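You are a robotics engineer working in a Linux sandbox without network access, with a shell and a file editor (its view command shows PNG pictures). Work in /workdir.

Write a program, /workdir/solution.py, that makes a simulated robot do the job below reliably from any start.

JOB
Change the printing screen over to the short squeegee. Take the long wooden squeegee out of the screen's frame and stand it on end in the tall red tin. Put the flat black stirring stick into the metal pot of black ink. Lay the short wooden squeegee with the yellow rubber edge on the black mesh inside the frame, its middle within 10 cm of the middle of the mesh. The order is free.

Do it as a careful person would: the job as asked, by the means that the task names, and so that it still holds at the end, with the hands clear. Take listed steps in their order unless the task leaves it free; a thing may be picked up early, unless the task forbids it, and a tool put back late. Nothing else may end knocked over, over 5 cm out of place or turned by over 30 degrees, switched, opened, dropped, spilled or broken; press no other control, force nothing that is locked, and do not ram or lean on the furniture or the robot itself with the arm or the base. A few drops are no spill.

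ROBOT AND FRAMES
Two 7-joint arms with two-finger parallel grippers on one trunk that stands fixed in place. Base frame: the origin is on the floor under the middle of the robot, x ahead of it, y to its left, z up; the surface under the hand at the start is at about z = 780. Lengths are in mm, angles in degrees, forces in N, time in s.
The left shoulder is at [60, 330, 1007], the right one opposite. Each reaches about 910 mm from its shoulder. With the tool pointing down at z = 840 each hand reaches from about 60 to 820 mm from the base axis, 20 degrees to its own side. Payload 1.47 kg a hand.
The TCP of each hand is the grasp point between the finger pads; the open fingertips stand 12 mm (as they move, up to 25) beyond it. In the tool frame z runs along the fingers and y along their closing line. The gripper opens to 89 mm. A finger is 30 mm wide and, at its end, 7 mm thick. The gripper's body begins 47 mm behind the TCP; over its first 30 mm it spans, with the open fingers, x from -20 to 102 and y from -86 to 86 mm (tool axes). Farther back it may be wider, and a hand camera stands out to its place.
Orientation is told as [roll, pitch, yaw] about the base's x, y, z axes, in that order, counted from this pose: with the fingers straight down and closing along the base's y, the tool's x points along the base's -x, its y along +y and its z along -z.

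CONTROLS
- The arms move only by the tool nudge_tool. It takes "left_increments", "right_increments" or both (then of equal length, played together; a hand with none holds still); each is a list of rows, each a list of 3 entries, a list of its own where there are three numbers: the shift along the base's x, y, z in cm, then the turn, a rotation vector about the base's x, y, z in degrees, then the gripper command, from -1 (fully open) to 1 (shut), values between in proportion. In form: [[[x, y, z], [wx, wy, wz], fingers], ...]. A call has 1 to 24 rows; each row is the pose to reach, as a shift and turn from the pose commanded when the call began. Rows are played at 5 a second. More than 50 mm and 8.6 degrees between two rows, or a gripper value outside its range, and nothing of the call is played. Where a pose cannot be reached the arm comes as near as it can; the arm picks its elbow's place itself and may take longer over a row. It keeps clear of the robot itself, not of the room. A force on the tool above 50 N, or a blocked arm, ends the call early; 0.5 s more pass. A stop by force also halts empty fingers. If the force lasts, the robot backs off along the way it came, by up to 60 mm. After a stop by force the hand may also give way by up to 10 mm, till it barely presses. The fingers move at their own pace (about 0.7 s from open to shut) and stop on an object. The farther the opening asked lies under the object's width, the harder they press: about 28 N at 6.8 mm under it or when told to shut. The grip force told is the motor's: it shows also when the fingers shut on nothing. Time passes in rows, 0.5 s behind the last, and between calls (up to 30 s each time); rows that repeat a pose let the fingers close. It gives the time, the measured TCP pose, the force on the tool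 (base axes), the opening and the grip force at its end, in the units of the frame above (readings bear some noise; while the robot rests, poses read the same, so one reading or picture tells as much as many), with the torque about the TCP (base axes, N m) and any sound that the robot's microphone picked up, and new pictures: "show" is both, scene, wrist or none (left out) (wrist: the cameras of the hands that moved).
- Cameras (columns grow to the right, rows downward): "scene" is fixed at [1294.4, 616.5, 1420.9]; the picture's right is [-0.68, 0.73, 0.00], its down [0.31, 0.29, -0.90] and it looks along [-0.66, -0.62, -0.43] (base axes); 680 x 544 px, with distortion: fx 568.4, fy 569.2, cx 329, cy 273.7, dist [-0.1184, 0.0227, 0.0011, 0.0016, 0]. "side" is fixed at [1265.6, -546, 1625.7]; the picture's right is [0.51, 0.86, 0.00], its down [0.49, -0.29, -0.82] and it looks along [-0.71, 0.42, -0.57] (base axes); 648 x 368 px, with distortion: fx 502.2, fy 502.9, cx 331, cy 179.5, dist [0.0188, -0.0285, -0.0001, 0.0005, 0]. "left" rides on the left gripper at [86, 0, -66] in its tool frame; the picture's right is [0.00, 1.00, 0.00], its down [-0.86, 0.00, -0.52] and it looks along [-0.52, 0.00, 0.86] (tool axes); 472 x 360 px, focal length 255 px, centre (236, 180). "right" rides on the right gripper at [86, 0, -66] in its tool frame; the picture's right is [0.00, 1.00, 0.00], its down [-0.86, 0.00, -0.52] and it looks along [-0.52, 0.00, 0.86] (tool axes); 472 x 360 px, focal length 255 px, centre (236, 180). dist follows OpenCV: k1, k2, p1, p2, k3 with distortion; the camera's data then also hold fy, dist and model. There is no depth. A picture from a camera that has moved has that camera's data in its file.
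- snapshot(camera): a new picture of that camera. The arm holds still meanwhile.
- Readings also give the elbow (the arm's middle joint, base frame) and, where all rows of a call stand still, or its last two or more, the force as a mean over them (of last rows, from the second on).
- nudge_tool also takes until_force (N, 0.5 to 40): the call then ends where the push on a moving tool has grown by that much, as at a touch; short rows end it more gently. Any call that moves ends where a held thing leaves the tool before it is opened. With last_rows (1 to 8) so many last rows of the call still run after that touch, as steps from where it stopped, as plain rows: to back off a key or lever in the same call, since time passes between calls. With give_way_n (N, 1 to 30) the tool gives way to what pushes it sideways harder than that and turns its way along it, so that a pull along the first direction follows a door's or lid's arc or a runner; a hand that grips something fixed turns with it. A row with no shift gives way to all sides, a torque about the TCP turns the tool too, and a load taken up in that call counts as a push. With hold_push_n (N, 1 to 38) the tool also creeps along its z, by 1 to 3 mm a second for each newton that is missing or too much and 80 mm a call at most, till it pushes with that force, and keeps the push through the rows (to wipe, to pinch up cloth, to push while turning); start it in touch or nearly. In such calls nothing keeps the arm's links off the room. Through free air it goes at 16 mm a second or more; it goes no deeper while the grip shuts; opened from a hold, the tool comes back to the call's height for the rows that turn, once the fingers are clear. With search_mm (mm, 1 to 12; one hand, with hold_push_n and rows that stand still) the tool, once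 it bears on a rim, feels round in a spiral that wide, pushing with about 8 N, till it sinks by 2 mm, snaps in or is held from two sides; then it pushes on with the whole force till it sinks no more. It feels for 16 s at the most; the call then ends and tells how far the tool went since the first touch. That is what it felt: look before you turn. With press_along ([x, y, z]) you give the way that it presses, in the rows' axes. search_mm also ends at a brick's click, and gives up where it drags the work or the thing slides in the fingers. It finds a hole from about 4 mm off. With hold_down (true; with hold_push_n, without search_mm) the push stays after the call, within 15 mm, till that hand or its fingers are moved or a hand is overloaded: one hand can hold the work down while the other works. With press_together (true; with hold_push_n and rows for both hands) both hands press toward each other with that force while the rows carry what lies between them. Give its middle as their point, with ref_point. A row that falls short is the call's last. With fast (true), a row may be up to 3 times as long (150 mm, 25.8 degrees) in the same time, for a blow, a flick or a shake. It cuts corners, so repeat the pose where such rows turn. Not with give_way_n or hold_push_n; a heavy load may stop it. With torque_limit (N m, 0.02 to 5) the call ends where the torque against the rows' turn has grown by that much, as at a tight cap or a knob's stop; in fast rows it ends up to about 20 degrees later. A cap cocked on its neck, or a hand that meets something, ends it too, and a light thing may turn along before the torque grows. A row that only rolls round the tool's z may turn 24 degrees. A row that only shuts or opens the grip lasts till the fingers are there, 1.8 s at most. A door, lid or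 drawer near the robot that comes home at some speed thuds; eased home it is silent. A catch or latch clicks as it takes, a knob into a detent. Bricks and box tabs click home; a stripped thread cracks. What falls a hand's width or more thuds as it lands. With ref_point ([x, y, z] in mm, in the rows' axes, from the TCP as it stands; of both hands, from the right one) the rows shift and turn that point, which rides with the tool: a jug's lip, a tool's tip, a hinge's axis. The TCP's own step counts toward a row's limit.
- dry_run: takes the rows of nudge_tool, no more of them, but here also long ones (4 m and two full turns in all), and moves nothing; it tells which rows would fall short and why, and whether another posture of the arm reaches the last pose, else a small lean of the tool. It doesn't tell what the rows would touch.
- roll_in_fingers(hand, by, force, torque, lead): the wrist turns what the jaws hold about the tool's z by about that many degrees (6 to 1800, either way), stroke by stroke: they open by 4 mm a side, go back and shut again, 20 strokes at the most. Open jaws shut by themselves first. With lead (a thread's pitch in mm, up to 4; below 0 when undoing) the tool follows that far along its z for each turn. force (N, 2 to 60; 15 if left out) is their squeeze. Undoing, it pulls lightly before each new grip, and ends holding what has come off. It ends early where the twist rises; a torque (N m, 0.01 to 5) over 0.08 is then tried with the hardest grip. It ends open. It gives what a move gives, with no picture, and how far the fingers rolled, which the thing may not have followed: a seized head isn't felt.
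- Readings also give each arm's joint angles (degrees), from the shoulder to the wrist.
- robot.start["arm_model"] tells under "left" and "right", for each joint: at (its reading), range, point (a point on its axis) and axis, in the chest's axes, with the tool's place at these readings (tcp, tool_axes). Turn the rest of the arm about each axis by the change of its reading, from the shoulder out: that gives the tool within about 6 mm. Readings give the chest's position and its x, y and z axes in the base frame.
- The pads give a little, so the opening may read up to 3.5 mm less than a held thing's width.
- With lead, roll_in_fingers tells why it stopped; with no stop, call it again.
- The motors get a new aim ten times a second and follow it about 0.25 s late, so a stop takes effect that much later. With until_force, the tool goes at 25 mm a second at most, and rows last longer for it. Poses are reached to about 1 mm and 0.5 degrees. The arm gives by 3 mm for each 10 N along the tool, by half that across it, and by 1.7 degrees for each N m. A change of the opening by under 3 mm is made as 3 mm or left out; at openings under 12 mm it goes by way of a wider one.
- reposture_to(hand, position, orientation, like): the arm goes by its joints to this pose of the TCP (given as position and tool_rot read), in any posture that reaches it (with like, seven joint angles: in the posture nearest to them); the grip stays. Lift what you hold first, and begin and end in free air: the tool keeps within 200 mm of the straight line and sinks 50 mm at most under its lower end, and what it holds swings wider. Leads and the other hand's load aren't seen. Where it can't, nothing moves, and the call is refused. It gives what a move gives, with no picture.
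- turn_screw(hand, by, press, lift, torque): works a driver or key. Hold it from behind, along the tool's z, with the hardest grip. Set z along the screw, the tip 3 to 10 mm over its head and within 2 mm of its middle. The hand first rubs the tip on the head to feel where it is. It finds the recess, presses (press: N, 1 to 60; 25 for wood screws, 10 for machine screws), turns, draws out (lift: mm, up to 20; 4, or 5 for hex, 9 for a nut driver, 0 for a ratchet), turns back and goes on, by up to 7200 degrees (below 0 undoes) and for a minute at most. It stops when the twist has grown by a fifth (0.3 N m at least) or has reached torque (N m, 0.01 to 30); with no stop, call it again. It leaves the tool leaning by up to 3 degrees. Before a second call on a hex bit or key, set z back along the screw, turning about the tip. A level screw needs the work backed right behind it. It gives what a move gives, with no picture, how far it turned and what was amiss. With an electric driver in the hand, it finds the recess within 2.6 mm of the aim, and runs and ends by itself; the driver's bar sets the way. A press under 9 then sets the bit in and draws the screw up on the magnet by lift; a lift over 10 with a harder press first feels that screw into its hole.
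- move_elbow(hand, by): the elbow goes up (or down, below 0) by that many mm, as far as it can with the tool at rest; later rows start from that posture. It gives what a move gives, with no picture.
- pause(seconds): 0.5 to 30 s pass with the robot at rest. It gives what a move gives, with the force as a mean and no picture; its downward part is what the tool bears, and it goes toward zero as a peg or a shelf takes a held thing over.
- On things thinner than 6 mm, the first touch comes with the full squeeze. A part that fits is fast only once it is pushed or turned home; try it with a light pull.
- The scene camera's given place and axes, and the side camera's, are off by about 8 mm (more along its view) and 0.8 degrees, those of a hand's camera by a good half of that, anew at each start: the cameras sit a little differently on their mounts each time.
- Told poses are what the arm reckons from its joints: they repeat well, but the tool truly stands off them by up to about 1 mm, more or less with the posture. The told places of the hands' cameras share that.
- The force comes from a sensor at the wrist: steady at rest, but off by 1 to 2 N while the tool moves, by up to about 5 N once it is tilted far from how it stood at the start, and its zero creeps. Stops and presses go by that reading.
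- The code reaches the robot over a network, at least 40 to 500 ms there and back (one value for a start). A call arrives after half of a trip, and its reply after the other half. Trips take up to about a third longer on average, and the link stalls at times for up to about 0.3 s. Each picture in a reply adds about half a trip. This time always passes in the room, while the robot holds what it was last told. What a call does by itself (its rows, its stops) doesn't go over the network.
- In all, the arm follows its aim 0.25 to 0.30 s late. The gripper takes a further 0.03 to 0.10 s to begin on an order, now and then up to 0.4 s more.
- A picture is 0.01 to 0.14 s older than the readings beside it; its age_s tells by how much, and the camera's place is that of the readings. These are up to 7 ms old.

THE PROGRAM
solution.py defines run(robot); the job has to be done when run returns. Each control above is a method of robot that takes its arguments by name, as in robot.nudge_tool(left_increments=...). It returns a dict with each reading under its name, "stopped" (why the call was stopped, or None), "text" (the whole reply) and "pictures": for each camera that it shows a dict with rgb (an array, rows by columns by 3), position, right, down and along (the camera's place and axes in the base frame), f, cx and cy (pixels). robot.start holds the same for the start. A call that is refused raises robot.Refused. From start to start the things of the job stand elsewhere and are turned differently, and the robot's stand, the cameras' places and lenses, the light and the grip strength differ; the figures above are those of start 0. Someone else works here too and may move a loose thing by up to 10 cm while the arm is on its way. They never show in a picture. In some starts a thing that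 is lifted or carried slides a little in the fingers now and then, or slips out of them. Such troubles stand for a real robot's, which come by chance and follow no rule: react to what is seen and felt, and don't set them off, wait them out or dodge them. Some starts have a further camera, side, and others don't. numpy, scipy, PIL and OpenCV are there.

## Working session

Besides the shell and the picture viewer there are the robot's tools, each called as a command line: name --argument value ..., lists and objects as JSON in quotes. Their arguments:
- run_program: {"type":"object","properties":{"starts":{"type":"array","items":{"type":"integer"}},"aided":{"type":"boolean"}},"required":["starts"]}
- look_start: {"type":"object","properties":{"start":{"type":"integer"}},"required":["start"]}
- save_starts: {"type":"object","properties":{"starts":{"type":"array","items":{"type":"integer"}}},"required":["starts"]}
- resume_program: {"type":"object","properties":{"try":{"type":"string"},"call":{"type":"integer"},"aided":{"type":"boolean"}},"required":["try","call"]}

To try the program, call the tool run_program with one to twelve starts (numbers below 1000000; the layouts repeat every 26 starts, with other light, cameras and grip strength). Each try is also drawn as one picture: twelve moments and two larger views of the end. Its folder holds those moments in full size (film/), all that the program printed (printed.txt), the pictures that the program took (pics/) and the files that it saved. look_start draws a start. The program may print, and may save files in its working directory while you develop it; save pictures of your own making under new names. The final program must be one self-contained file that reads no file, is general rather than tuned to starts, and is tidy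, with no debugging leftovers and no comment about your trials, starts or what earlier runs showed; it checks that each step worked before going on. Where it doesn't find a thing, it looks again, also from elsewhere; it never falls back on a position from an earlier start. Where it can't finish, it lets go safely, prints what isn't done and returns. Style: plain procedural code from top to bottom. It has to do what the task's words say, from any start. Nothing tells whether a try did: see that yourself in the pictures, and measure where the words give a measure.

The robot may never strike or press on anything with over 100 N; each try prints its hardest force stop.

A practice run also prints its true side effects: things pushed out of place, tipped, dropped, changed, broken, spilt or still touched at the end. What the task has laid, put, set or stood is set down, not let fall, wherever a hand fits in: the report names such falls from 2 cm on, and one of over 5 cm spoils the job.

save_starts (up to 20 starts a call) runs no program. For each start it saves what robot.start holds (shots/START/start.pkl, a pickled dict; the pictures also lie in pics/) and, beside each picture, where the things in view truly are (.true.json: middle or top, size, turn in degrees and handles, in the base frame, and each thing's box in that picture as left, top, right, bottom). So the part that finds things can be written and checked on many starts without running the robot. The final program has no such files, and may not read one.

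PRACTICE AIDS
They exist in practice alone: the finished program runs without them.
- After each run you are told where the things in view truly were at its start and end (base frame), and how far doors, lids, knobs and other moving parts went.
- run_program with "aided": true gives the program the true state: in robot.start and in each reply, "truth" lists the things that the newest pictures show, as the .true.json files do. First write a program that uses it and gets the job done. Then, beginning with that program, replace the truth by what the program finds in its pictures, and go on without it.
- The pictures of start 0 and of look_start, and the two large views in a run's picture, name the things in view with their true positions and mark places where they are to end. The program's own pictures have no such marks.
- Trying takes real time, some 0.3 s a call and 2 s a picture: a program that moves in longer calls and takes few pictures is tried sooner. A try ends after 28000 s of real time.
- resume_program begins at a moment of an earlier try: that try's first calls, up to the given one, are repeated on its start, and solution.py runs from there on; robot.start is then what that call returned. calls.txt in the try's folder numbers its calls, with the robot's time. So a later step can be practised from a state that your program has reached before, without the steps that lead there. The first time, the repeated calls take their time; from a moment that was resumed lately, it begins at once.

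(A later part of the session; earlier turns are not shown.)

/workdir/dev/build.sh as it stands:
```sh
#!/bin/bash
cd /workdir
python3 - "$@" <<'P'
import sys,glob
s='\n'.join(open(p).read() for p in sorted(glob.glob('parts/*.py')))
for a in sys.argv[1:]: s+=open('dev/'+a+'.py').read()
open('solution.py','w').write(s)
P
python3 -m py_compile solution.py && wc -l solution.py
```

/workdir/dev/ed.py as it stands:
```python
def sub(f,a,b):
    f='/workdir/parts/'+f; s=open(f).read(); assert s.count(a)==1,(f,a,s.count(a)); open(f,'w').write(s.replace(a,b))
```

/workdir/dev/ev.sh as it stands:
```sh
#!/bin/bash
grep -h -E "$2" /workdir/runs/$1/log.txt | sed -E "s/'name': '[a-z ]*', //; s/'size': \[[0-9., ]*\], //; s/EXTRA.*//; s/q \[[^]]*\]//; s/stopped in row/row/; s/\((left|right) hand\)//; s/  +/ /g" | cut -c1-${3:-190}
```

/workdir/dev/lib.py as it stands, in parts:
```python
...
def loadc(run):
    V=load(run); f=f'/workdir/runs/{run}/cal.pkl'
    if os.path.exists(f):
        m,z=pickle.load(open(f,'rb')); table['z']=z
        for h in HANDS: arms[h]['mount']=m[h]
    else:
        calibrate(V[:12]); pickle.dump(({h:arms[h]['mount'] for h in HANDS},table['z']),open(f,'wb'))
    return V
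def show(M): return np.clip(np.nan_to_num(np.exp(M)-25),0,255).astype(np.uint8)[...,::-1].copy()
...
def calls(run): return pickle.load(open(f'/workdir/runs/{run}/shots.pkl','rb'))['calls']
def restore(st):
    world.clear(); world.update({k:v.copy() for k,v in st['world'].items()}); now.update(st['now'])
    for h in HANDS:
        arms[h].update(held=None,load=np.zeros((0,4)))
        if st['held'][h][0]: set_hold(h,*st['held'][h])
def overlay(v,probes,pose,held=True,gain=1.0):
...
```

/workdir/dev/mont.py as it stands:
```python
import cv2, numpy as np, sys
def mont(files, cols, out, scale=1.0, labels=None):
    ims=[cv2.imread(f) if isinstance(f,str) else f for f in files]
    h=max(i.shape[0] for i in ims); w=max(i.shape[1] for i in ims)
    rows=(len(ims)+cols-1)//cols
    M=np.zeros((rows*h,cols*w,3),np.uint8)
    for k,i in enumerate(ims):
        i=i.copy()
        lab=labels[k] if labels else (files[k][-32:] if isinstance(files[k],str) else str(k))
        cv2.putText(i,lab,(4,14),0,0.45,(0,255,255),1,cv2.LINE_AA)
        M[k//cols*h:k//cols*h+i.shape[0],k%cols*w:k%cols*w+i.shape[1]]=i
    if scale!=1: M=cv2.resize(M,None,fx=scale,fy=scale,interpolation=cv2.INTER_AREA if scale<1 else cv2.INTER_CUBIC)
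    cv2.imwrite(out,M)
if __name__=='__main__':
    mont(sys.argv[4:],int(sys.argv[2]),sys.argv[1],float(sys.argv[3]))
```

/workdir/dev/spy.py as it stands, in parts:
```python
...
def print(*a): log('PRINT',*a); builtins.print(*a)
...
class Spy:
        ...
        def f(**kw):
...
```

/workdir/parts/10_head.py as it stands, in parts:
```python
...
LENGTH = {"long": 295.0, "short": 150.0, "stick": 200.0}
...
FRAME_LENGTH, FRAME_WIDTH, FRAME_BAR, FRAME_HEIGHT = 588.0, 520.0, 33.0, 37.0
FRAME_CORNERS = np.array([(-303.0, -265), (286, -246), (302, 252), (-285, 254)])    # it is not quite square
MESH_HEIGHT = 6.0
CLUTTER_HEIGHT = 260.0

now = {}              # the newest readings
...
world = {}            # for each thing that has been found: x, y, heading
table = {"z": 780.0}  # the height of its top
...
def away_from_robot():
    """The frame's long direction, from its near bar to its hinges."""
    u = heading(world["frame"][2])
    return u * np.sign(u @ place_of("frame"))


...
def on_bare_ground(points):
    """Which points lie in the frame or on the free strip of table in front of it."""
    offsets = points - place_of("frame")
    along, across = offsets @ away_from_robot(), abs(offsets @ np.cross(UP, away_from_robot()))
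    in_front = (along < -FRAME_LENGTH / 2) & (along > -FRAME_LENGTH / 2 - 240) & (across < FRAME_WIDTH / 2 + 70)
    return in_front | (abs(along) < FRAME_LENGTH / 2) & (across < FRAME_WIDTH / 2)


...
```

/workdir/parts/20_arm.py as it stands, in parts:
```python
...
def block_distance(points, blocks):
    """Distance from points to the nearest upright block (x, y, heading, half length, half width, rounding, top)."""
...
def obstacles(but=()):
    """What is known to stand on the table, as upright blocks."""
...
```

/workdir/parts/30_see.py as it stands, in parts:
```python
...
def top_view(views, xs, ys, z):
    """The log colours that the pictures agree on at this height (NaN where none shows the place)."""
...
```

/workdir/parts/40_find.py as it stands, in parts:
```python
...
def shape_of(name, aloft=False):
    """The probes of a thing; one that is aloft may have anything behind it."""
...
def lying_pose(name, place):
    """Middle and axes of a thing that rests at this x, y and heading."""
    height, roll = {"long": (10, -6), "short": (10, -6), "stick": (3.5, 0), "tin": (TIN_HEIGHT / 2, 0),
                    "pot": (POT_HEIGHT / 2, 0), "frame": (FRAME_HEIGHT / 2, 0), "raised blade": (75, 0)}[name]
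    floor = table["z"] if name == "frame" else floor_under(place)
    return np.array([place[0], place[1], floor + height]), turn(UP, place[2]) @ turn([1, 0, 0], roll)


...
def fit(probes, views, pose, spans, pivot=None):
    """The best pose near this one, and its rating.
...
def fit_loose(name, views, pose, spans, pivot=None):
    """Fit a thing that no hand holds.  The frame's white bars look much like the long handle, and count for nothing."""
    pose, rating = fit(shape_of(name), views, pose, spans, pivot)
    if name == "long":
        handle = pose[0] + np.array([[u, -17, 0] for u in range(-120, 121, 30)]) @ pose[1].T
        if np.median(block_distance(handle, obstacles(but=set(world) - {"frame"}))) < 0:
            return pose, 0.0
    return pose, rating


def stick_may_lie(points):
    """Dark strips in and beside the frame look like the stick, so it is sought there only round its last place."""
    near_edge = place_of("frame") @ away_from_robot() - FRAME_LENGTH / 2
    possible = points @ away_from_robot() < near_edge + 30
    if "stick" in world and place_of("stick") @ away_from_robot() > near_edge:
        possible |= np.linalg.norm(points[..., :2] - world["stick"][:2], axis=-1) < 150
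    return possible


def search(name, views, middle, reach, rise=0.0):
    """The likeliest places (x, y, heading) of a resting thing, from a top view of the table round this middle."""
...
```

run_program --starts '[47,48,49,50,51,52,53,54,55,56,57,58]' --aided true

```text
start 47: the program ran to its end; ended at 359 s after 211 calls; force stops 0; side effects: none; picture: runs/022_start47/film.png
truly, at the start (base frame, mm): long squeegee middle [634.0, 48.0, 796.0], turned -90.0 degrees; red tool tin middle [358.0, -469.0, 865.0], turned -106.0 degrees; black ink stirrer middle [295.0, 177.0, 783.0], turned -65.0 degrees; black ink pot middle [412.0, 159.0, 823.0], turned -180.0 degrees; short squeegee middle [374.0, -95.0, 790.0], turned -90.0 degrees; screen mesh top [810.0, 48.0, 786.0], turned -90.0 degrees
truly, at the end (base frame, mm): long squeegee middle [358.0, -471.0, 932.0], turned -60.0 degrees; red tool tin middle [358.0, -469.0, 865.0], turned -106.0 degrees; black ink stirrer middle [442.0, 165.0, 859.0], turned -168.0 degrees; black ink pot middle [411.0, 158.0, 823.0], turned -180.0 degrees; short squeegee middle [812.0, 50.0, 796.0], turned -30.0 degrees; screen mesh top [810.0, 48.0, 786.0], turned -90.0 degrees
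truly, parts that move: printing screen turns from 0 (shut) to 100 (open) degrees: -0 at the start, -0 to -0 on the way, -0 at the end; middle wing screw turns from 0 (shut) to 180 (open) degrees: 0 at the start, 0 to 0 on the way, 0 at the end; left wing screw turns from 0 (shut) to 180 (open) degrees: 0 at the start, 0 to 0 on the way, 0 at the end; right wing screw turns from 0 (shut) to 180 (open) degrees: 0 at the start, 0 to 0 on the way, 0 at the end
Setback: the short squeegee has slipped out of the hand.
The short squeegee is no longer in the hand.
Setback: the stirring stick has moved.
All three things are in their places.

start 48: the program ran to its end; ended at 227 s after 147 calls; force stops 0; side effects: none; picture: runs/022_start48/film.png
truly, at the start (base frame, mm): long squeegee middle [684.0, -2.0, 796.0], turned -90.0 degrees; red tool tin middle [455.0, -418.0, 865.0], turned -171.0 degrees; black ink stirrer middle [526.0, -48.0, 783.0], turned -107.0 degrees; black ink pot middle [369.0, 197.0, 823.0], turned -112.0 degrees; short squeegee middle [424.0, -145.0, 790.0], turned -90.0 degrees; screen mesh top [860.0, -2.0, 786.0], turned -90.0 degrees
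truly, at the end (base frame, mm): long squeegee middle [454.0, -418.0, 931.0], turned -140.0 degrees; red tool tin middle [455.0, -418.0, 865.0], turned -171.0 degrees; black ink stirrer middle [340.0, 209.0, 858.0], turned 155.0 degrees; black ink pot middle [369.0, 197.0, 823.0], turned -112.0 degrees; short squeegee middle [825.0, -17.0, 796.0], turned -150.0 degrees; screen mesh top [860.0, -2.0, 786.0], turned -90.0 degrees
truly, parts that move: printing screen turns from 0 (shut) to 100 (open) degrees: -0 at the start, -0 to -0 on the way, -0 at the end; middle wing screw turns from 0 (shut) to 180 (open) degrees: 0 at the start, 0 to 0 on the way, 0 at the end; right wing screw turns from 0 (shut) to 180 (open) degrees: 0 at the start, 0 to 0 on the way, 0 at the end; left wing screw turns from 0 (shut) to 180 (open) degrees: 0 at the start, 0 to 0 on the way, 0 at the end
All three things are in their places.

start 49: the program ran to its end; ended at 265 s after 145 calls; force stops 0; side effects: none; picture: runs/022_start49/film.png
truly, at the start (base frame, mm): long squeegee middle [634.0, -2.0, 796.0], turned -90.0 degrees; red tool tin middle [411.0, -297.0, 865.0], turned 96.0 degrees; black ink stirrer middle [357.0, 103.0, 783.0], turned 160.0 degrees; black ink pot middle [449.0, 231.0, 823.0], turned 157.0 degrees; short squeegee middle [374.0, -145.0, 790.0], turned -90.0 degrees; screen mesh top [810.0, -2.0, 786.0], turned -90.0 degrees
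truly, at the end (base frame, mm): long squeegee middle [409.0, -298.0, 931.0], turned -90.0 degrees; red tool tin middle [411.0, -297.0, 865.0], turned 96.0 degrees; black ink stirrer middle [419.0, 235.0, 859.0], turned -9.0 degrees; black ink pot middle [451.0, 230.0, 823.0], turned 157.0 degrees; short squeegee middle [812.0, 0.0, 796.0], turned -30.0 degrees; screen mesh top [810.0, -2.0, 786.0], turned -90.0 degrees
truly, parts that move: printing screen turns from 0 (shut) to 100 (open) degrees: -0 at the start, -0 to -0 on the way, -0 at the end; middle wing screw turns from 0 (shut) to 180 (open) degrees: 0 at the start, 0 to 0 on the way, 0 at the end; left wing screw turns from 0 (shut) to 180 (open) degrees: 0 at the start, 0 to 0 on the way, 0 at the end; right wing screw turns from 0 (shut) to 180 (open) degrees: 0 at the start, 0 to 0 on the way, 0 at the end
All three things are in their places.

start 50: the program ran to its end; ended at 294 s after 162 calls; force stops 0; side effects: none; picture: runs/022_start50/film.png
truly, at the start (base frame, mm): long squeegee middle [634.0, -2.0, 796.0], turned -90.0 degrees; red tool tin middle [301.0, -507.0, 865.0], turned -142.0 degrees; black ink stirrer middle [375.0, 59.0, 783.0], turned -167.0 degrees; black ink pot middle [410.0, 246.0, 823.0], turned 140.0 degrees; short squeegee middle [374.0, -145.0, 790.0], turned -90.0 degrees; screen mesh top [810.0, -2.0, 786.0], turned -90.0 degrees
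truly, at the end (base frame, mm): long squeegee middle [302.0, -507.0, 931.0], turned -140.0 degrees; red tool tin middle [301.0, -507.0, 865.0], turned -142.0 degrees; black ink stirrer middle [413.0, 276.0, 860.0], turned -89.0 degrees; black ink pot middle [410.0, 244.0, 823.0], turned 140.0 degrees; short squeegee middle [812.0, 0.0, 796.0], turned -150.0 degrees; screen mesh top [810.0, -2.0, 786.0], turned -90.0 degrees
truly, parts that move: printing screen turns from 0 (shut) to 100 (open) degrees: -0 at the start, -0 to -0 on the way, -0 at the end; middle wing screw turns from 0 (shut) to 180 (open) degrees: 0 at the start, 0 to 0 on the way, 0 at the end; right wing screw turns from 0 (shut) to 180 (open) degrees: 0 at the start, 0 to 0 on the way, 0 at the end; left wing screw turns from 0 (shut) to 180 (open) degrees: 0 at the start, 0 to 0 on the way, 0 at the end
Setback: the stirring stick can't be seen in the ink pot.
All three things are in their places.

start 51: the program ran to its end; ended at 240 s after 146 calls; force stops 0; side effects: none; picture: runs/022_start51/film.png
truly, at the start (base frame, mm): long squeegee middle [584.0, 98.0, 796.0], turned -90.0 degrees; red tool tin middle [382.0, -466.0, 865.0], turned 113.0 degrees; black ink stirrer middle [363.0, 201.0, 783.0], turned 174.0 degrees; black ink pot middle [413.0, 341.0, 823.0], turned -144.0 degrees; short squeegee middle [324.0, -45.0, 790.0], turned -90.0 degrees; screen mesh top [760.0, 98.0, 786.0], turned -90.0 degrees; lid middle [727.0, -316.0, 1008.0], turned 4.0 degrees
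truly, at the end (base frame, mm): long squeegee middle [382.0, -466.0, 931.0], turned -140.0 degrees; red tool tin middle [382.0, -466.0, 865.0], turned 113.0 degrees; black ink stirrer middle [417.0, 370.0, 860.0], turned -99.0 degrees; black ink pot middle [413.0, 338.0, 823.0], turned -145.0 degrees; short squeegee middle [760.0, 100.0, 796.0], turned -45.0 degrees; screen mesh top [760.0, 98.0, 786.0], turned -90.0 degrees
truly, parts that move: printing screen turns from 0 (shut) to 100 (open) degrees: -0 at the start, -0 to -0 on the way, -0 at the end; left wing screw turns from 0 (shut) to 180 (open) degrees: 0 at the start, 0 to 0 on the way, 0 at the end
All three things are in their places.

start 52: the program ran to its end; ended at 311 s after 175 calls; force stops 0; side effects: none; picture: runs/022_start52/film.png
truly, at the start (base frame, mm): long squeegee middle [634.0, 148.0, 796.0], turned -90.0 degrees; red tool tin middle [439.0, -365.0, 865.0], turned -91.0 degrees; black ink stirrer middle [407.0, 129.0, 783.0], turned 6.0 degrees; black ink pot middle [467.0, 242.0, 823.0], turned 32.0 degrees; short squeegee middle [374.0, 5.0, 790.0], turned -90.0 degrees; screen mesh top [810.0, 148.0, 786.0], turned -90.0 degrees; red ink pot middle [565.0, -315.0, 828.0], turned -10.0 degrees; black rag middle [584.0, -200.0, 789.0], its own corners [[515.0, -253.0, 780.0], [650.0, -258.0, 780.0], [656.0, -134.0, 780.0], [502.0, -136.0, 784.0]], 74% lying open
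truly, at the end (base frame, mm): long squeegee middle [438.0, -366.0, 931.0], turned -72.0 degrees; red tool tin middle [439.0, -365.0, 865.0], turned -91.0 degrees; black ink stirrer middle [485.0, 216.0, 860.0], turned 125.0 degrees; black ink pot middle [467.0, 243.0, 823.0], turned 33.0 degrees; short squeegee middle [810.0, 149.0, 796.0], turned -30.0 degrees; screen mesh top [810.0, 148.0, 786.0], turned -90.0 degrees
truly, parts that move: printing screen turns from 0 (shut) to 100 (open) degrees: -0 at the start, -0 to -0 on the way, -0 at the end
Setback: the stirring stick has moved.
All three things are in their places.

start 53: the program ran to its end; ended at 317 s after 175 calls; force stops 0; side effects: none; picture: runs/022_start53/film.png
truly, at the start (base frame, mm): long squeegee middle [584.0, 48.0, 796.0], turned -90.0 degrees; red tool tin middle [246.0, -400.0, 865.0], turned 7.0 degrees; black ink stirrer middle [310.0, 100.0, 783.0], turned -90.0 degrees; black ink pot middle [411.0, 167.0, 823.0], turned 89.0 degrees; short squeegee middle [324.0, -95.0, 790.0], turned -90.0 degrees; screen mesh top [760.0, 48.0, 786.0], turned -90.0 degrees
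truly, at the end (base frame, mm): long squeegee middle [244.0, -400.0, 931.0], turned 10.0 degrees; red tool tin middle [246.0, -400.0, 865.0], turned 8.0 degrees; black ink stirrer middle [438.0, 184.0, 860.0], turned -148.0 degrees; black ink pot middle [411.0, 167.0, 823.0], turned 89.0 degrees; short squeegee middle [758.0, 49.0, 796.0], turned -30.0 degrees; screen mesh top [760.0, 48.0, 786.0], turned -90.0 degrees
truly, parts that move: printing screen turns from 0 (shut) to 100 (open) degrees: -0 at the start, -0 to -0 on the way, -0 at the end; middle wing screw turns from 0 (shut) to 180 (open) degrees: 0 at the start, 0 to 0 on the way, 0 at the end; left wing screw turns from 0 (shut) to 180 (open) degrees: 0 at the start, 0 to 0 on the way, 0 at the end
Setback: the stirring stick is not where it was.
All three things are in their places.

start 54: the program ran to its end; ended at 334 s after 212 calls; force stops 0; side effects: none; picture: runs/022_start54/film.png
truly, at the start (base frame, mm): long squeegee middle [634.0, 48.0, 796.0], turned -90.0 degrees; red tool tin middle [308.0, -467.0, 865.0], turned 151.0 degrees; black ink stirrer middle [366.0, 123.0, 783.0], turned -94.0 degrees; black ink pot middle [460.0, 68.0, 823.0], turned 94.0 degrees; short squeegee middle [374.0, -95.0, 790.0], turned -90.0 degrees; screen mesh top [810.0, 48.0, 786.0], turned -90.0 degrees
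truly, at the end (base frame, mm): long squeegee middle [308.0, -468.0, 931.0], turned -176.0 degrees; red tool tin middle [308.0, -467.0, 865.0], turned 152.0 degrees; black ink stirrer middle [490.0, 77.0, 859.0], turned -165.0 degrees; black ink pot middle [460.0, 68.0, 823.0], turned 95.0 degrees; short squeegee middle [772.0, 63.0, 796.0], turned -31.0 degrees; screen mesh top [810.0, 48.0, 786.0], turned -90.0 degrees
truly, parts that move: printing screen turns from 0 (shut) to 100 (open) degrees: -0 at the start, -0 to -0 on the way, -0 at the end; middle wing screw turns from 0 (shut) to 180 (open) degrees: 0 at the start, 0 to 0 on the way, 0 at the end; left wing screw turns from 0 (shut) to 180 (open) degrees: 0 at the start, 0 to 0 on the way, 0 at the end; right wing screw turns from 0 (shut) to 180 (open) degrees: 0 at the start, 0 to 0 on the way, 0 at the end
Setback: the stirring stick has moved.
Setback: the stirring stick has moved.
All three things are in their places.

start 55: the program ran to its end; ended at 234 s after 145 calls; force stops 0; side effects: none; picture: runs/022_start55/film.png
truly, at the start (base frame, mm): long squeegee middle [584.0, 48.0, 796.0], turned -90.0 degrees; red tool tin middle [361.0, -310.0, 865.0], turned -167.0 degrees; black ink stirrer middle [412.0, -51.0, 783.0], turned -89.0 degrees; black ink pot middle [410.0, 129.0, 823.0], turned -54.0 degrees; short squeegee middle [324.0, -95.0, 790.0], turned -90.0 degrees; screen mesh top [760.0, 48.0, 786.0], turned -90.0 degrees
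truly, at the end (base frame, mm): long squeegee middle [361.0, -309.0, 931.0], turned -137.0 degrees; red tool tin middle [361.0, -310.0, 865.0], turned -167.0 degrees; black ink stirrer middle [426.0, 155.0, 859.0], turned -121.0 degrees; black ink pot middle [409.0, 127.0, 823.0], turned -55.0 degrees; short squeegee middle [761.0, 48.0, 796.0], turned -30.0 degrees; screen mesh top [760.0, 48.0, 786.0], turned -90.0 degrees
truly, parts that move: printing screen turns from 0 (shut) to 100 (open) degrees: -0 at the start, -0 to -0 on the way, -0 at the end; middle wing screw turns from 0 (shut) to 180 (open) degrees: 0 at the start, 0 to 0 on the way, 0 at the end; left wing screw turns from 0 (shut) to 180 (open) degrees: 0 at the start, 0 to 0 on the way, 0 at the end; right wing screw turns from 0 (shut) to 180 (open) degrees: 0 at the start, 0 to 0 on the way, 0 at the end
All three things are in their places.

start 56: the program ran to its end; ended at 320 s after 186 calls; force stops 0; side effects: none; picture: runs/022_start56/film.png
truly, at the start (base frame, mm): long squeegee middle [634.0, 48.0, 796.0], turned -90.0 degrees; red tool tin middle [335.0, -418.0, 865.0], turned -140.0 degrees; black ink stirrer middle [380.0, 135.0, 783.0], turned -9.0 degrees; black ink pot middle [430.0, 289.0, 823.0], turned -105.0 degrees; short squeegee middle [374.0, -95.0, 790.0], turned -90.0 degrees; screen mesh top [810.0, 48.0, 786.0], turned -90.0 degrees
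truly, at the end (base frame, mm): long squeegee middle [333.0, -418.0, 931.0], turned -121.0 degrees; red tool tin middle [335.0, -418.0, 865.0], turned -140.0 degrees; black ink stirrer middle [399.0, 289.0, 859.0], turned 0.0 degrees; black ink pot middle [431.0, 289.0, 823.0], turned -105.0 degrees; short squeegee middle [772.0, 64.0, 796.0], turned -31.0 degrees; screen mesh top [810.0, 48.0, 786.0], turned -90.0 degrees
truly, parts that move: printing screen turns from 0 (shut) to 100 (open) degrees: -0 at the start, -0 to -0 on the way, -0 at the end; middle wing screw turns from 0 (shut) to 180 (open) degrees: 0 at the start, 0 to 0 on the way, 0 at the end; left wing screw turns from 0 (shut) to 180 (open) degrees: 0 at the start, 0 to 0 on the way, 0 at the end; right wing screw turns from 0 (shut) to 180 (open) degrees: 0 at the start, 0 to 0 on the way, 0 at the end
Setback: the hand with the long squeegee was stopped.
The long squeegee is no longer in the hand.
All three things are in their places.

start 57: the program ran to its end; ended at 257 s after 145 calls; force stops 0; side effects: none; picture: runs/022_start57/film.png
truly, at the start (base frame, mm): long squeegee middle [634.0, 48.0, 796.0], turned -90.0 degrees; red tool tin middle [419.0, -443.0, 865.0], turned 151.0 degrees; black ink stirrer middle [309.0, 232.0, 783.0], turned -69.0 degrees; black ink pot middle [460.0, 152.0, 823.0], turned 43.0 degrees; short squeegee middle [374.0, -95.0, 790.0], turned -90.0 degrees; screen mesh top [810.0, 48.0, 786.0], turned -90.0 degrees
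truly, at the end (base frame, mm): long squeegee middle [416.0, -444.0, 931.0], turned -177.0 degrees; red tool tin middle [419.0, -443.0, 865.0], turned 151.0 degrees; black ink stirrer middle [437.0, 175.0, 861.0], turned -45.0 degrees; black ink pot middle [461.0, 151.0, 823.0], turned 43.0 degrees; short squeegee middle [775.0, 64.0, 796.0], turned -30.0 degrees; screen mesh top [810.0, 48.0, 786.0], turned -90.0 degrees
truly, parts that move: printing screen turns from 0 (shut) to 100 (open) degrees: -0 at the start, -0 to -0 on the way, -0 at the end; middle wing screw turns from 0 (shut) to 180 (open) degrees: 0 at the start, 0 to 0 on the way, 0 at the end; left wing screw turns from 0 (shut) to 180 (open) degrees: 0 at the start, 0 to 0 on the way, 0 at the end; right wing screw turns from 0 (shut) to 180 (open) degrees: 0 at the start, 0 to 0 on the way, 0 at the end
All three things are in their places.

start 58: the program ran to its end; ended at 340 s after 174 calls; force stops 0; side effects: none; picture: runs/022_start58/film.png
truly, at the start (base frame, mm): long squeegee middle [584.0, 98.0, 796.0], turned -90.0 degrees; red tool tin middle [366.0, -408.0, 865.0], turned 12.0 degrees; black ink stirrer middle [232.0, 71.0, 783.0], turned -85.0 degrees; black ink pot middle [378.0, 323.0, 823.0], turned -47.0 degrees; short squeegee middle [324.0, -45.0, 790.0], turned -90.0 degrees; screen mesh top [760.0, 98.0, 786.0], turned -90.0 degrees; lid middle [727.0, -316.0, 1008.0], turned 4.0 degrees
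truly, at the end (base frame, mm): long squeegee middle [364.0, -408.0, 931.0], turned 16.0 degrees; red tool tin middle [366.0, -408.0, 865.0], turned 12.0 degrees; black ink stirrer middle [397.0, 348.0, 860.0], turned -131.0 degrees; black ink pot middle [378.0, 322.0, 823.0], turned -47.0 degrees; short squeegee middle [761.0, 98.0, 796.0], turned -60.0 degrees; screen mesh top [760.0, 98.0, 786.0], turned -90.0 degrees
truly, parts that move: printing screen turns from 0 (shut) to 100 (open) degrees: -0 at the start, -0 to -0 on the way, -0 at the end; middle wing screw turns from 0 (shut) to 180 (open) degrees: 0 at the start, 0 to 0 on the way, 0 at the end; left wing screw turns from 0 (shut) to 180 (open) degrees: 0 at the start, 0 to 0 on the way, 0 at the end; right wing screw turns from 0 (shut) to 180 (open) degrees: 0 at the start, 0 to 0 on the way, 0 at the end
Setback: the stirring stick has moved.
All three things are in their places.
```

```bash
cd /workdir && dev/ev.sh 022_start54 "LOCATE stick|MOVED|PRINT" 150 | head -14; for r in runs/022_*; do echo -n "$(basename $r | cut -c10-) "; grep -h "STANDS" $r/log.txt | awk '{printf "%s %s %s; ", $2,$(NF-1),$NF}'; for n in long short stick tin pot; do grep -h "LOCATE $n" $r/log.txt | grep True | sed -E 's/.*\] //; s/ [0-9.]+s$//' | awk '{m=0; for(i=1;i<=NF;i++) if($i>m) m=$i; if(!lo||m<lo) lo=m} END{printf " %s", lo}'; done; echo -n " | "; grep -h HOLD $r/log.txt | sed -E 's/.*err \[//; s/\].*//' | awk '{printf "%.0f ", sqrt($1*$1+$2*$2+$3*$3)}'; echo; done
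```

```text
LOCATE stick [0, 1, 2] True [365.8 123.8 -94.7] err [-0.2 0.8 -0.7] 0.71 0.48 0.44 0.44 0.59 0.45 7.3s
LOCATE stick [29] True [365.6 123.9 -94.5] err [-0.4 0.9 -0.5] 0.76 0.45 0.51 0.42 0.57 0.42 0.76 0.2s
LOCATE stick [30] True [ 243.8 234.4 -269.8] err [-122.2 111.4 -175.8] 0.78 0.58 0.84 0.50 0.60 0.53 0.78 0.2s
PRINT Setback: the stirring stick has moved.
LOCATE stick [33, 34] True [367.1 122.4 -94. ] err [ 1.1 -0.6 0. ] 0.71 0.63 0.51 0.54 0.61 0.59 0.15 0.4s
LOCATE stick [35] True [365.9 123.9 -94.6] err [-0.1 0.9 -0.6] 0.77 0.52 0.39 0.46 0.60 0.49 0.77 0.2s
LOCATE stick [36] True [ 244.2 234.8 -269.9] err [-121.8 111.8 -175.9] 0.59 0.79 0.84 0.53 0.55 0.63 0.79 0.2s
PRINT Setback: the stirring stick has moved.
LOCATE stick [39, 40] True [366.8 121.9 -94.4] err [ 0.8 -1.1 -0.4] 0.68 0.64 0.55 0.46 0.60 0.60 0.17 0.4s
LOCATE stick [41] True [366. 124.1 -94.4] err [ 0. 1.1 -0.4] 0.76 0.50 0.48 0.41 0.60 0.50 0.76 0.2s
LOCATE stick [42] True [365.7 123.3 -94.6] err [-0.3 0.3 -0.6] 0.79 0.53 0.55 0.83 0.63 0.58 0.79 0.3s
LOCATE stick [43] True [365.8 123.7 -94.1] err [-0.2 0.7 -0.1] 0.77 0.52 0.62 0.54 0.61 0.49 0.78 0.2s
203 321.1 nudge l [512.6 83.8 933.1] [ -0.2 -22.1 15.2] Fz -0.1 w 45.5 |stick [490. 77. 859.] y-165.0 t47 [784.0, 934.0] MOVED
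PRINT All three things are in their places.
47 long True 0.00; stick True 0.47;  0.67 0.44 0.61 0.51 0.66 | 8 2 2 1 1 1 6 7 
48 long True 0.00; stick True 0.49;  0.64 0.54 0.74 0.54 0.62 | 3 5 2 1 3 1 6 
49 long True 0.00; stick True 0.60;  0.66 0.53 0.69 0.56 0.74 | 5 8 4 2 1 1 0 
50 long True 0.00; stick False 0.00; stick True 0.56;  0.73 0.61 0.78 0.48 0.42 | 3 7 8 1 1 2 1 
51 long True 0.00; stick True 0.76;  0.72 0.65 0.76 0.60 0.66 | 2 9 6 0 3 1 1 
52 long True 0.00; stick True 0.46;  0.70 0.61 0.62 0.53 0.56 | 4 4 2 2 2 2 
53 long True 0.00; stick True 0.70;  0.69 0.61 0.65 0.49 0.74 | 9 2 3 1 1 0 2 
54 long True 0.00; stick True 0.58;  0.73 0.61 0.68 0.62 0.65 | 3 5 3 1 3 1 2 
55 long True 0.00; stick True 0.75;  0.63 0.57 0.72 0.54 0.58 | 11 8 7 1 0 1 1 
56 long True 0.00; stick True 0.66;  0.73 0.63 0.79 0.54 0.67 | 2 3 2 2 2 3 3 
57 long True 0.00; stick True 0.54;  0.73 0.63 0.68 0.52 0.69 | 5 1 2 2 1 0 1 
58 long True 0.00; stick True 0.78;  0.66 0.57 0.57 0.51 0.64 | 1 2 1 1 3 1 1 
```

View /workdir/runs/022_start54/film.png

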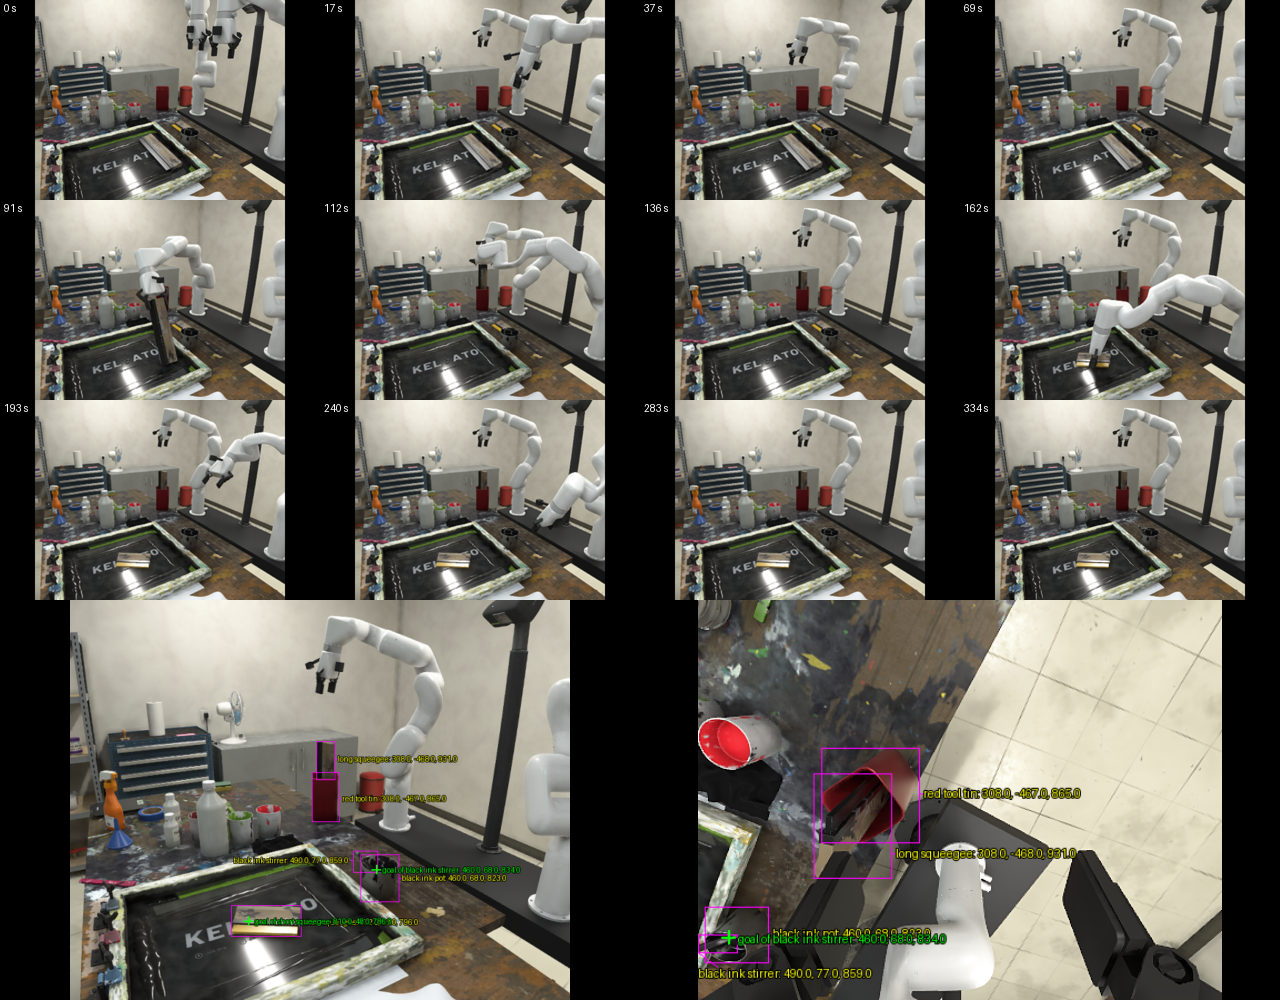

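```bash
cd /workdir && cat > dev/t_f.py <<'P'
exec(open('/workdir/dev/lib.py').read())
V=loadc('022_start54')
c=[c for c in calls('022_start54') if c[0]=='locate' and c[2]==[30]][0]; restore(c[4]); v=V[30]
a=overlay(v,shape_of('stick'),lying_pose('stick',[243.8,234.4,-269.8]),False)
xs=np.arange(150,600,1.25); ys=np.arange(-500,500,1.25)
M=show(top_view(V[:12],xs,ys,table['z']))[::-1,::-1].copy()
for x in (240,260,280): cv2.line(M,(0,int((600-x)/1.25)),(40,int((600-x)/1.25)),(0,0,255),1); cv2.line(M,(390,int((600-x)/1.25)),(410,int((600-x)/1.25)),(0,0,255),1)
cv2.imwrite('/workdir/dev/o.png',np.hstack([a,M]))
P
python3 dev/t_f.py
```

```text
(no output)
```

View /workdir/dev/o.png

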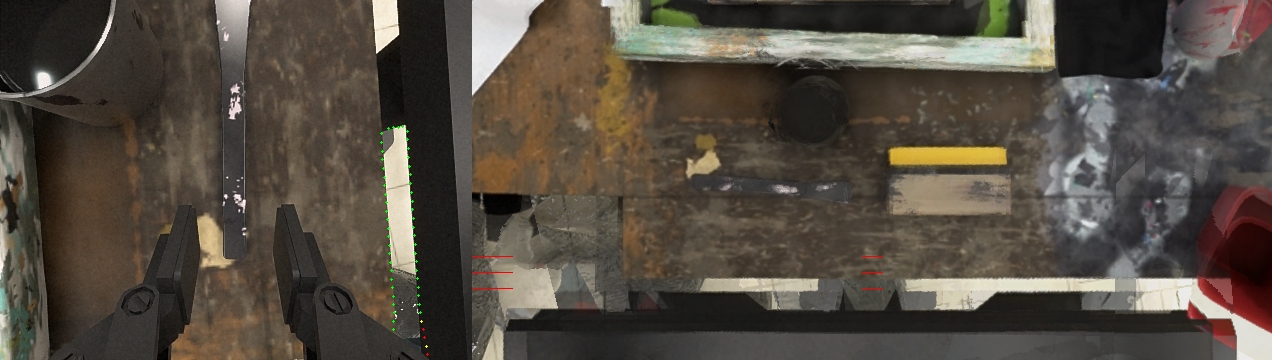

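```bash
cd /workdir && python3 - <<'P'
exec(open('/workdir/dev/ed.py').read())
sub('10_head.py','''MESH_HEIGHT = 6.0
''','''MESH_HEIGHT = 6.0
FRONT_STRIP = 264.0    # of table between its edge and the frame, which is hinged to it
''')
sub('10_head.py','''    in_front = (along < -FRAME_LENGTH / 2) & (along > -FRAME_LENGTH / 2 - 240) & (across < FRAME_WIDTH / 2 + 70)
''','''    out = -along - FRAME_LENGTH / 2
    in_front = (out > 0) & (out < FRONT_STRIP - 24) & (across < FRAME_WIDTH / 2 + 70)
''')
sub('40_find.py','''    possible = points @ away_from_robot() < near_edge + 30
''','''    out = near_edge - points @ away_from_robot()
    possible = (out > -30) & (out < FRONT_STRIP - 8)
''')
P
cat > dev/t_stick.py <<'P'
exec(open('/workdir/dev/lib.py').read())
worst=[]
for r in sorted(os.path.basename(p) for g in sys.argv[1].split(',') for p in glob.glob('/workdir/runs/'+g)):
    V=loadc(r)
    for kind,who,idx,arg,st in calls(r):
        if kind!='locate' or who!='stick' or not idx: continue
        restore(st); vs=[V[i] for i in idx]; t=np.array(st['T'][who]['centre'])
        if t[2]>790: continue
        places=search(who,vs,*arg); places+=[p+[0,0,180] for p in places[:2]]+([world[who]] if who in world else [])
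        F=[fit_loose(who,vs,lying_pose(who,p),(4,4,0,0,0,2.5)) for p in places]
        good=max([f[1] for f in F if np.linalg.norm(f[0][0]-t)<8]+[0]); bad=max([(f[1],f[0][0][:2].round().tolist()) for f in F if np.linalg.norm(f[0][0]-t)>=60]+[(0,0)])
        worst.append((round(good-bad[0],2),r,idx[:2],round(good,2),bad[1],t[:2].tolist(),world['frame'][:2].round().tolist()))
for w in sorted(worst)[:10]: print(*w)
print(len(worst))
P
python3 dev/t_stick.py '022*,018*'
```

```text
-0.65 018_start39 [59] 0 [276.0, 38.0] [331.0, 79.0] [810.0, 54.0]
-0.54 022_start52 [29] 0 [432.0, 101.0] [371.0, 78.0] [810.0, 148.0]
-0.39 018_start35 [29] 0 [280.0, 70.0] [276.0, 163.0] [809.0, 46.0]
-0.39 022_start53 [31] 0 [402.0, 187.0] [273.0, 190.0] [759.0, 49.0]
-0.37 018_start34 [31] 0 [533.0, -101.0] [427.0, -26.0] [808.0, 42.0]
0.02 022_start47 [39, 40] 0.61 [531.0, 207.0] [318.0, 118.0] [810.0, 50.0]
0.02 022_start58 [32, 33] 0.57 [480.0, 259.0] [305.0, 55.0] [758.0, 98.0]
0.03 018_start35 [32, 33] 0.61 [529.0, 268.0] [291.0, 108.0] [809.0, 46.0]
0.03 018_start39 [69, 70] 0.6 [534.0, 266.0] [331.0, 79.0] [810.0, 54.0]
0.04 018_start39 [62, 63] 0.6 [530.0, 267.0] [331.0, 79.0] [810.0, 54.0]
173
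```

```bash
cd /workdir && python3 - <<'P'
exec(open('/workdir/dev/ed.py').read())
sub('40_find.py','''    """Fit a thing that no hand holds.  The frame's white bars look much like the long handle, and count for nothing."""
    pose, rating = fit(shape_of(name), views, pose, spans, pivot)
    if name == "long":
        handle = pose[0] + np.array([[u, -17, 0] for u in range(-120, 121, 30)]) @ pose[1].T
        if np.median(block_distance(handle, obstacles(but=set(world) - {"frame"}))) < 0:
            return pose, 0.0
    return pose, rating
''','''    """Fit a thing that no hand holds.  The frame's bars look much like a long handle, so a fit in one is void."""
    pose, rating = fit(shape_of(name), views, pose, spans, pivot)
    if name in ("long", "stick"):
        handle = np.array([[u * LENGTH[name], -17 * (name == "long"), 0] for u in np.linspace(-0.4, 0.4, 9)])
        if np.median(block_distance(pose[0] + handle @ pose[1].T, obstacles(but=set(world) - {"frame"}))) < 0:
            return pose, 0.0
    return pose, rating
''')
P
cat >> dev/t_stick.py <<'P'
W=[w for w in worst if w[3]>0]
for k,sel in (('single',[w for w in W if len(w[2])==1]),('multi',[w for w in W if len(w[2])>1])):
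    print(k,'true low',sorted(float(w[3]) for w in sel)[:8]); print(' false high',[(round(float(w[3]-w[0]),2),w[4],w[1][4:],w[2][0]) for w in sorted(sel,key=lambda w:w[0]-w[3])[:6]])
P
python3 dev/t_stick.py '022*,018*' | tail -10
```

```text
Traceback (most recent call last):
  File "/workdir/dev/t_stick.py", line 11, in <module>
    good=max([f[1] for f in F if np.linalg.norm(f[0][0]-t)<8]+[0]); bad=max([(f[1],f[0][0][:2].round().tolist()) for f in F if np.linalg.norm(f[0][0]-t)>=60]+[(0,0)])
                                                                        ~~~^^^^^^^^^^^^^^^^^^^^^^^^^^^^^^^^^^^^^^^^^^^^^^^^^^^^^^^^^^^^^^^^^^^^^^^^^^^^^^^^^^^^^^^^^^^
TypeError: '>' not supported between instances of 'int' and 'list'
```

```bash
cd /workdir && sed -i 's/+\[(0,0)\])/+[(0,[])])/' dev/t_stick.py && python3 dev/t_stick.py '022*,018*' | tail -10
```

```text
0.05 018_start39 [52] 0.69 [279.0, 40.0] [331.0, 79.0] [810.0, 54.0]
0.06 018_start39 [66] 0.71 [276.0, 38.0] [331.0, 79.0] [810.0, 54.0]
0.08 018_start39 [45] 0.7 [276.0, 37.0] [331.0, 79.0] [810.0, 54.0]
0.08 018_start39 [73] 0.7 [278.0, 39.0] [331.0, 79.0] [810.0, 54.0]
0.08 018_start39 [80] 0.72 [277.0, 38.0] [331.0, 79.0] [810.0, 54.0]
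173
single true low [0.69, 0.7, 0.7, 0.7, 0.71, 0.71, 0.72, 0.72]
 false high [(0.69, [317.0, 143.0], 'start56', 37), (0.66, [291.0, 175.0], 'start47', 43), (0.65, [452.0, 193.0], 'start51', 31), (0.65, [276.0, 38.0], 'start39', 66), (0.64, [277.0, 38.0], 'start39', 80), (0.64, [436.0, 195.0], 'start51', 30)]
multi true low [0.57, 0.6, 0.6, 0.6, 0.6, 0.6, 0.6, 0.6]
 false high [(0.53, [341.0, 410.0], 'start47', 39), (0.51, [547.0, 17.0], 'start48', 0), (0.5, [444.0, 193.0], 'start51', 0), (0.48, [352.0, 535.0], 'start54', 0), (0.47, [345.0, 510.0], 'start45', 0), (0.47, [389.0, -119.0], 'start40', 0)]
```

```bash
cd /workdir && cat runs/018_start39/printed.txt; dev/build.sh spy
```

```text
Setback: the stirring stick has slipped out of the hand.
The stirring stick is no longer in the hand.
Setback: the stirring stick has moved.
Setback: the stirring stick has moved.
Setback: the stirring stick has moved.
Setback: the stirring stick has moved.
Setback: the stirring stick has moved.
Setback: the stirring stick has moved.
Setback: the ink pot is not where it was.
All three things are in their places.
1492 solution.py
```

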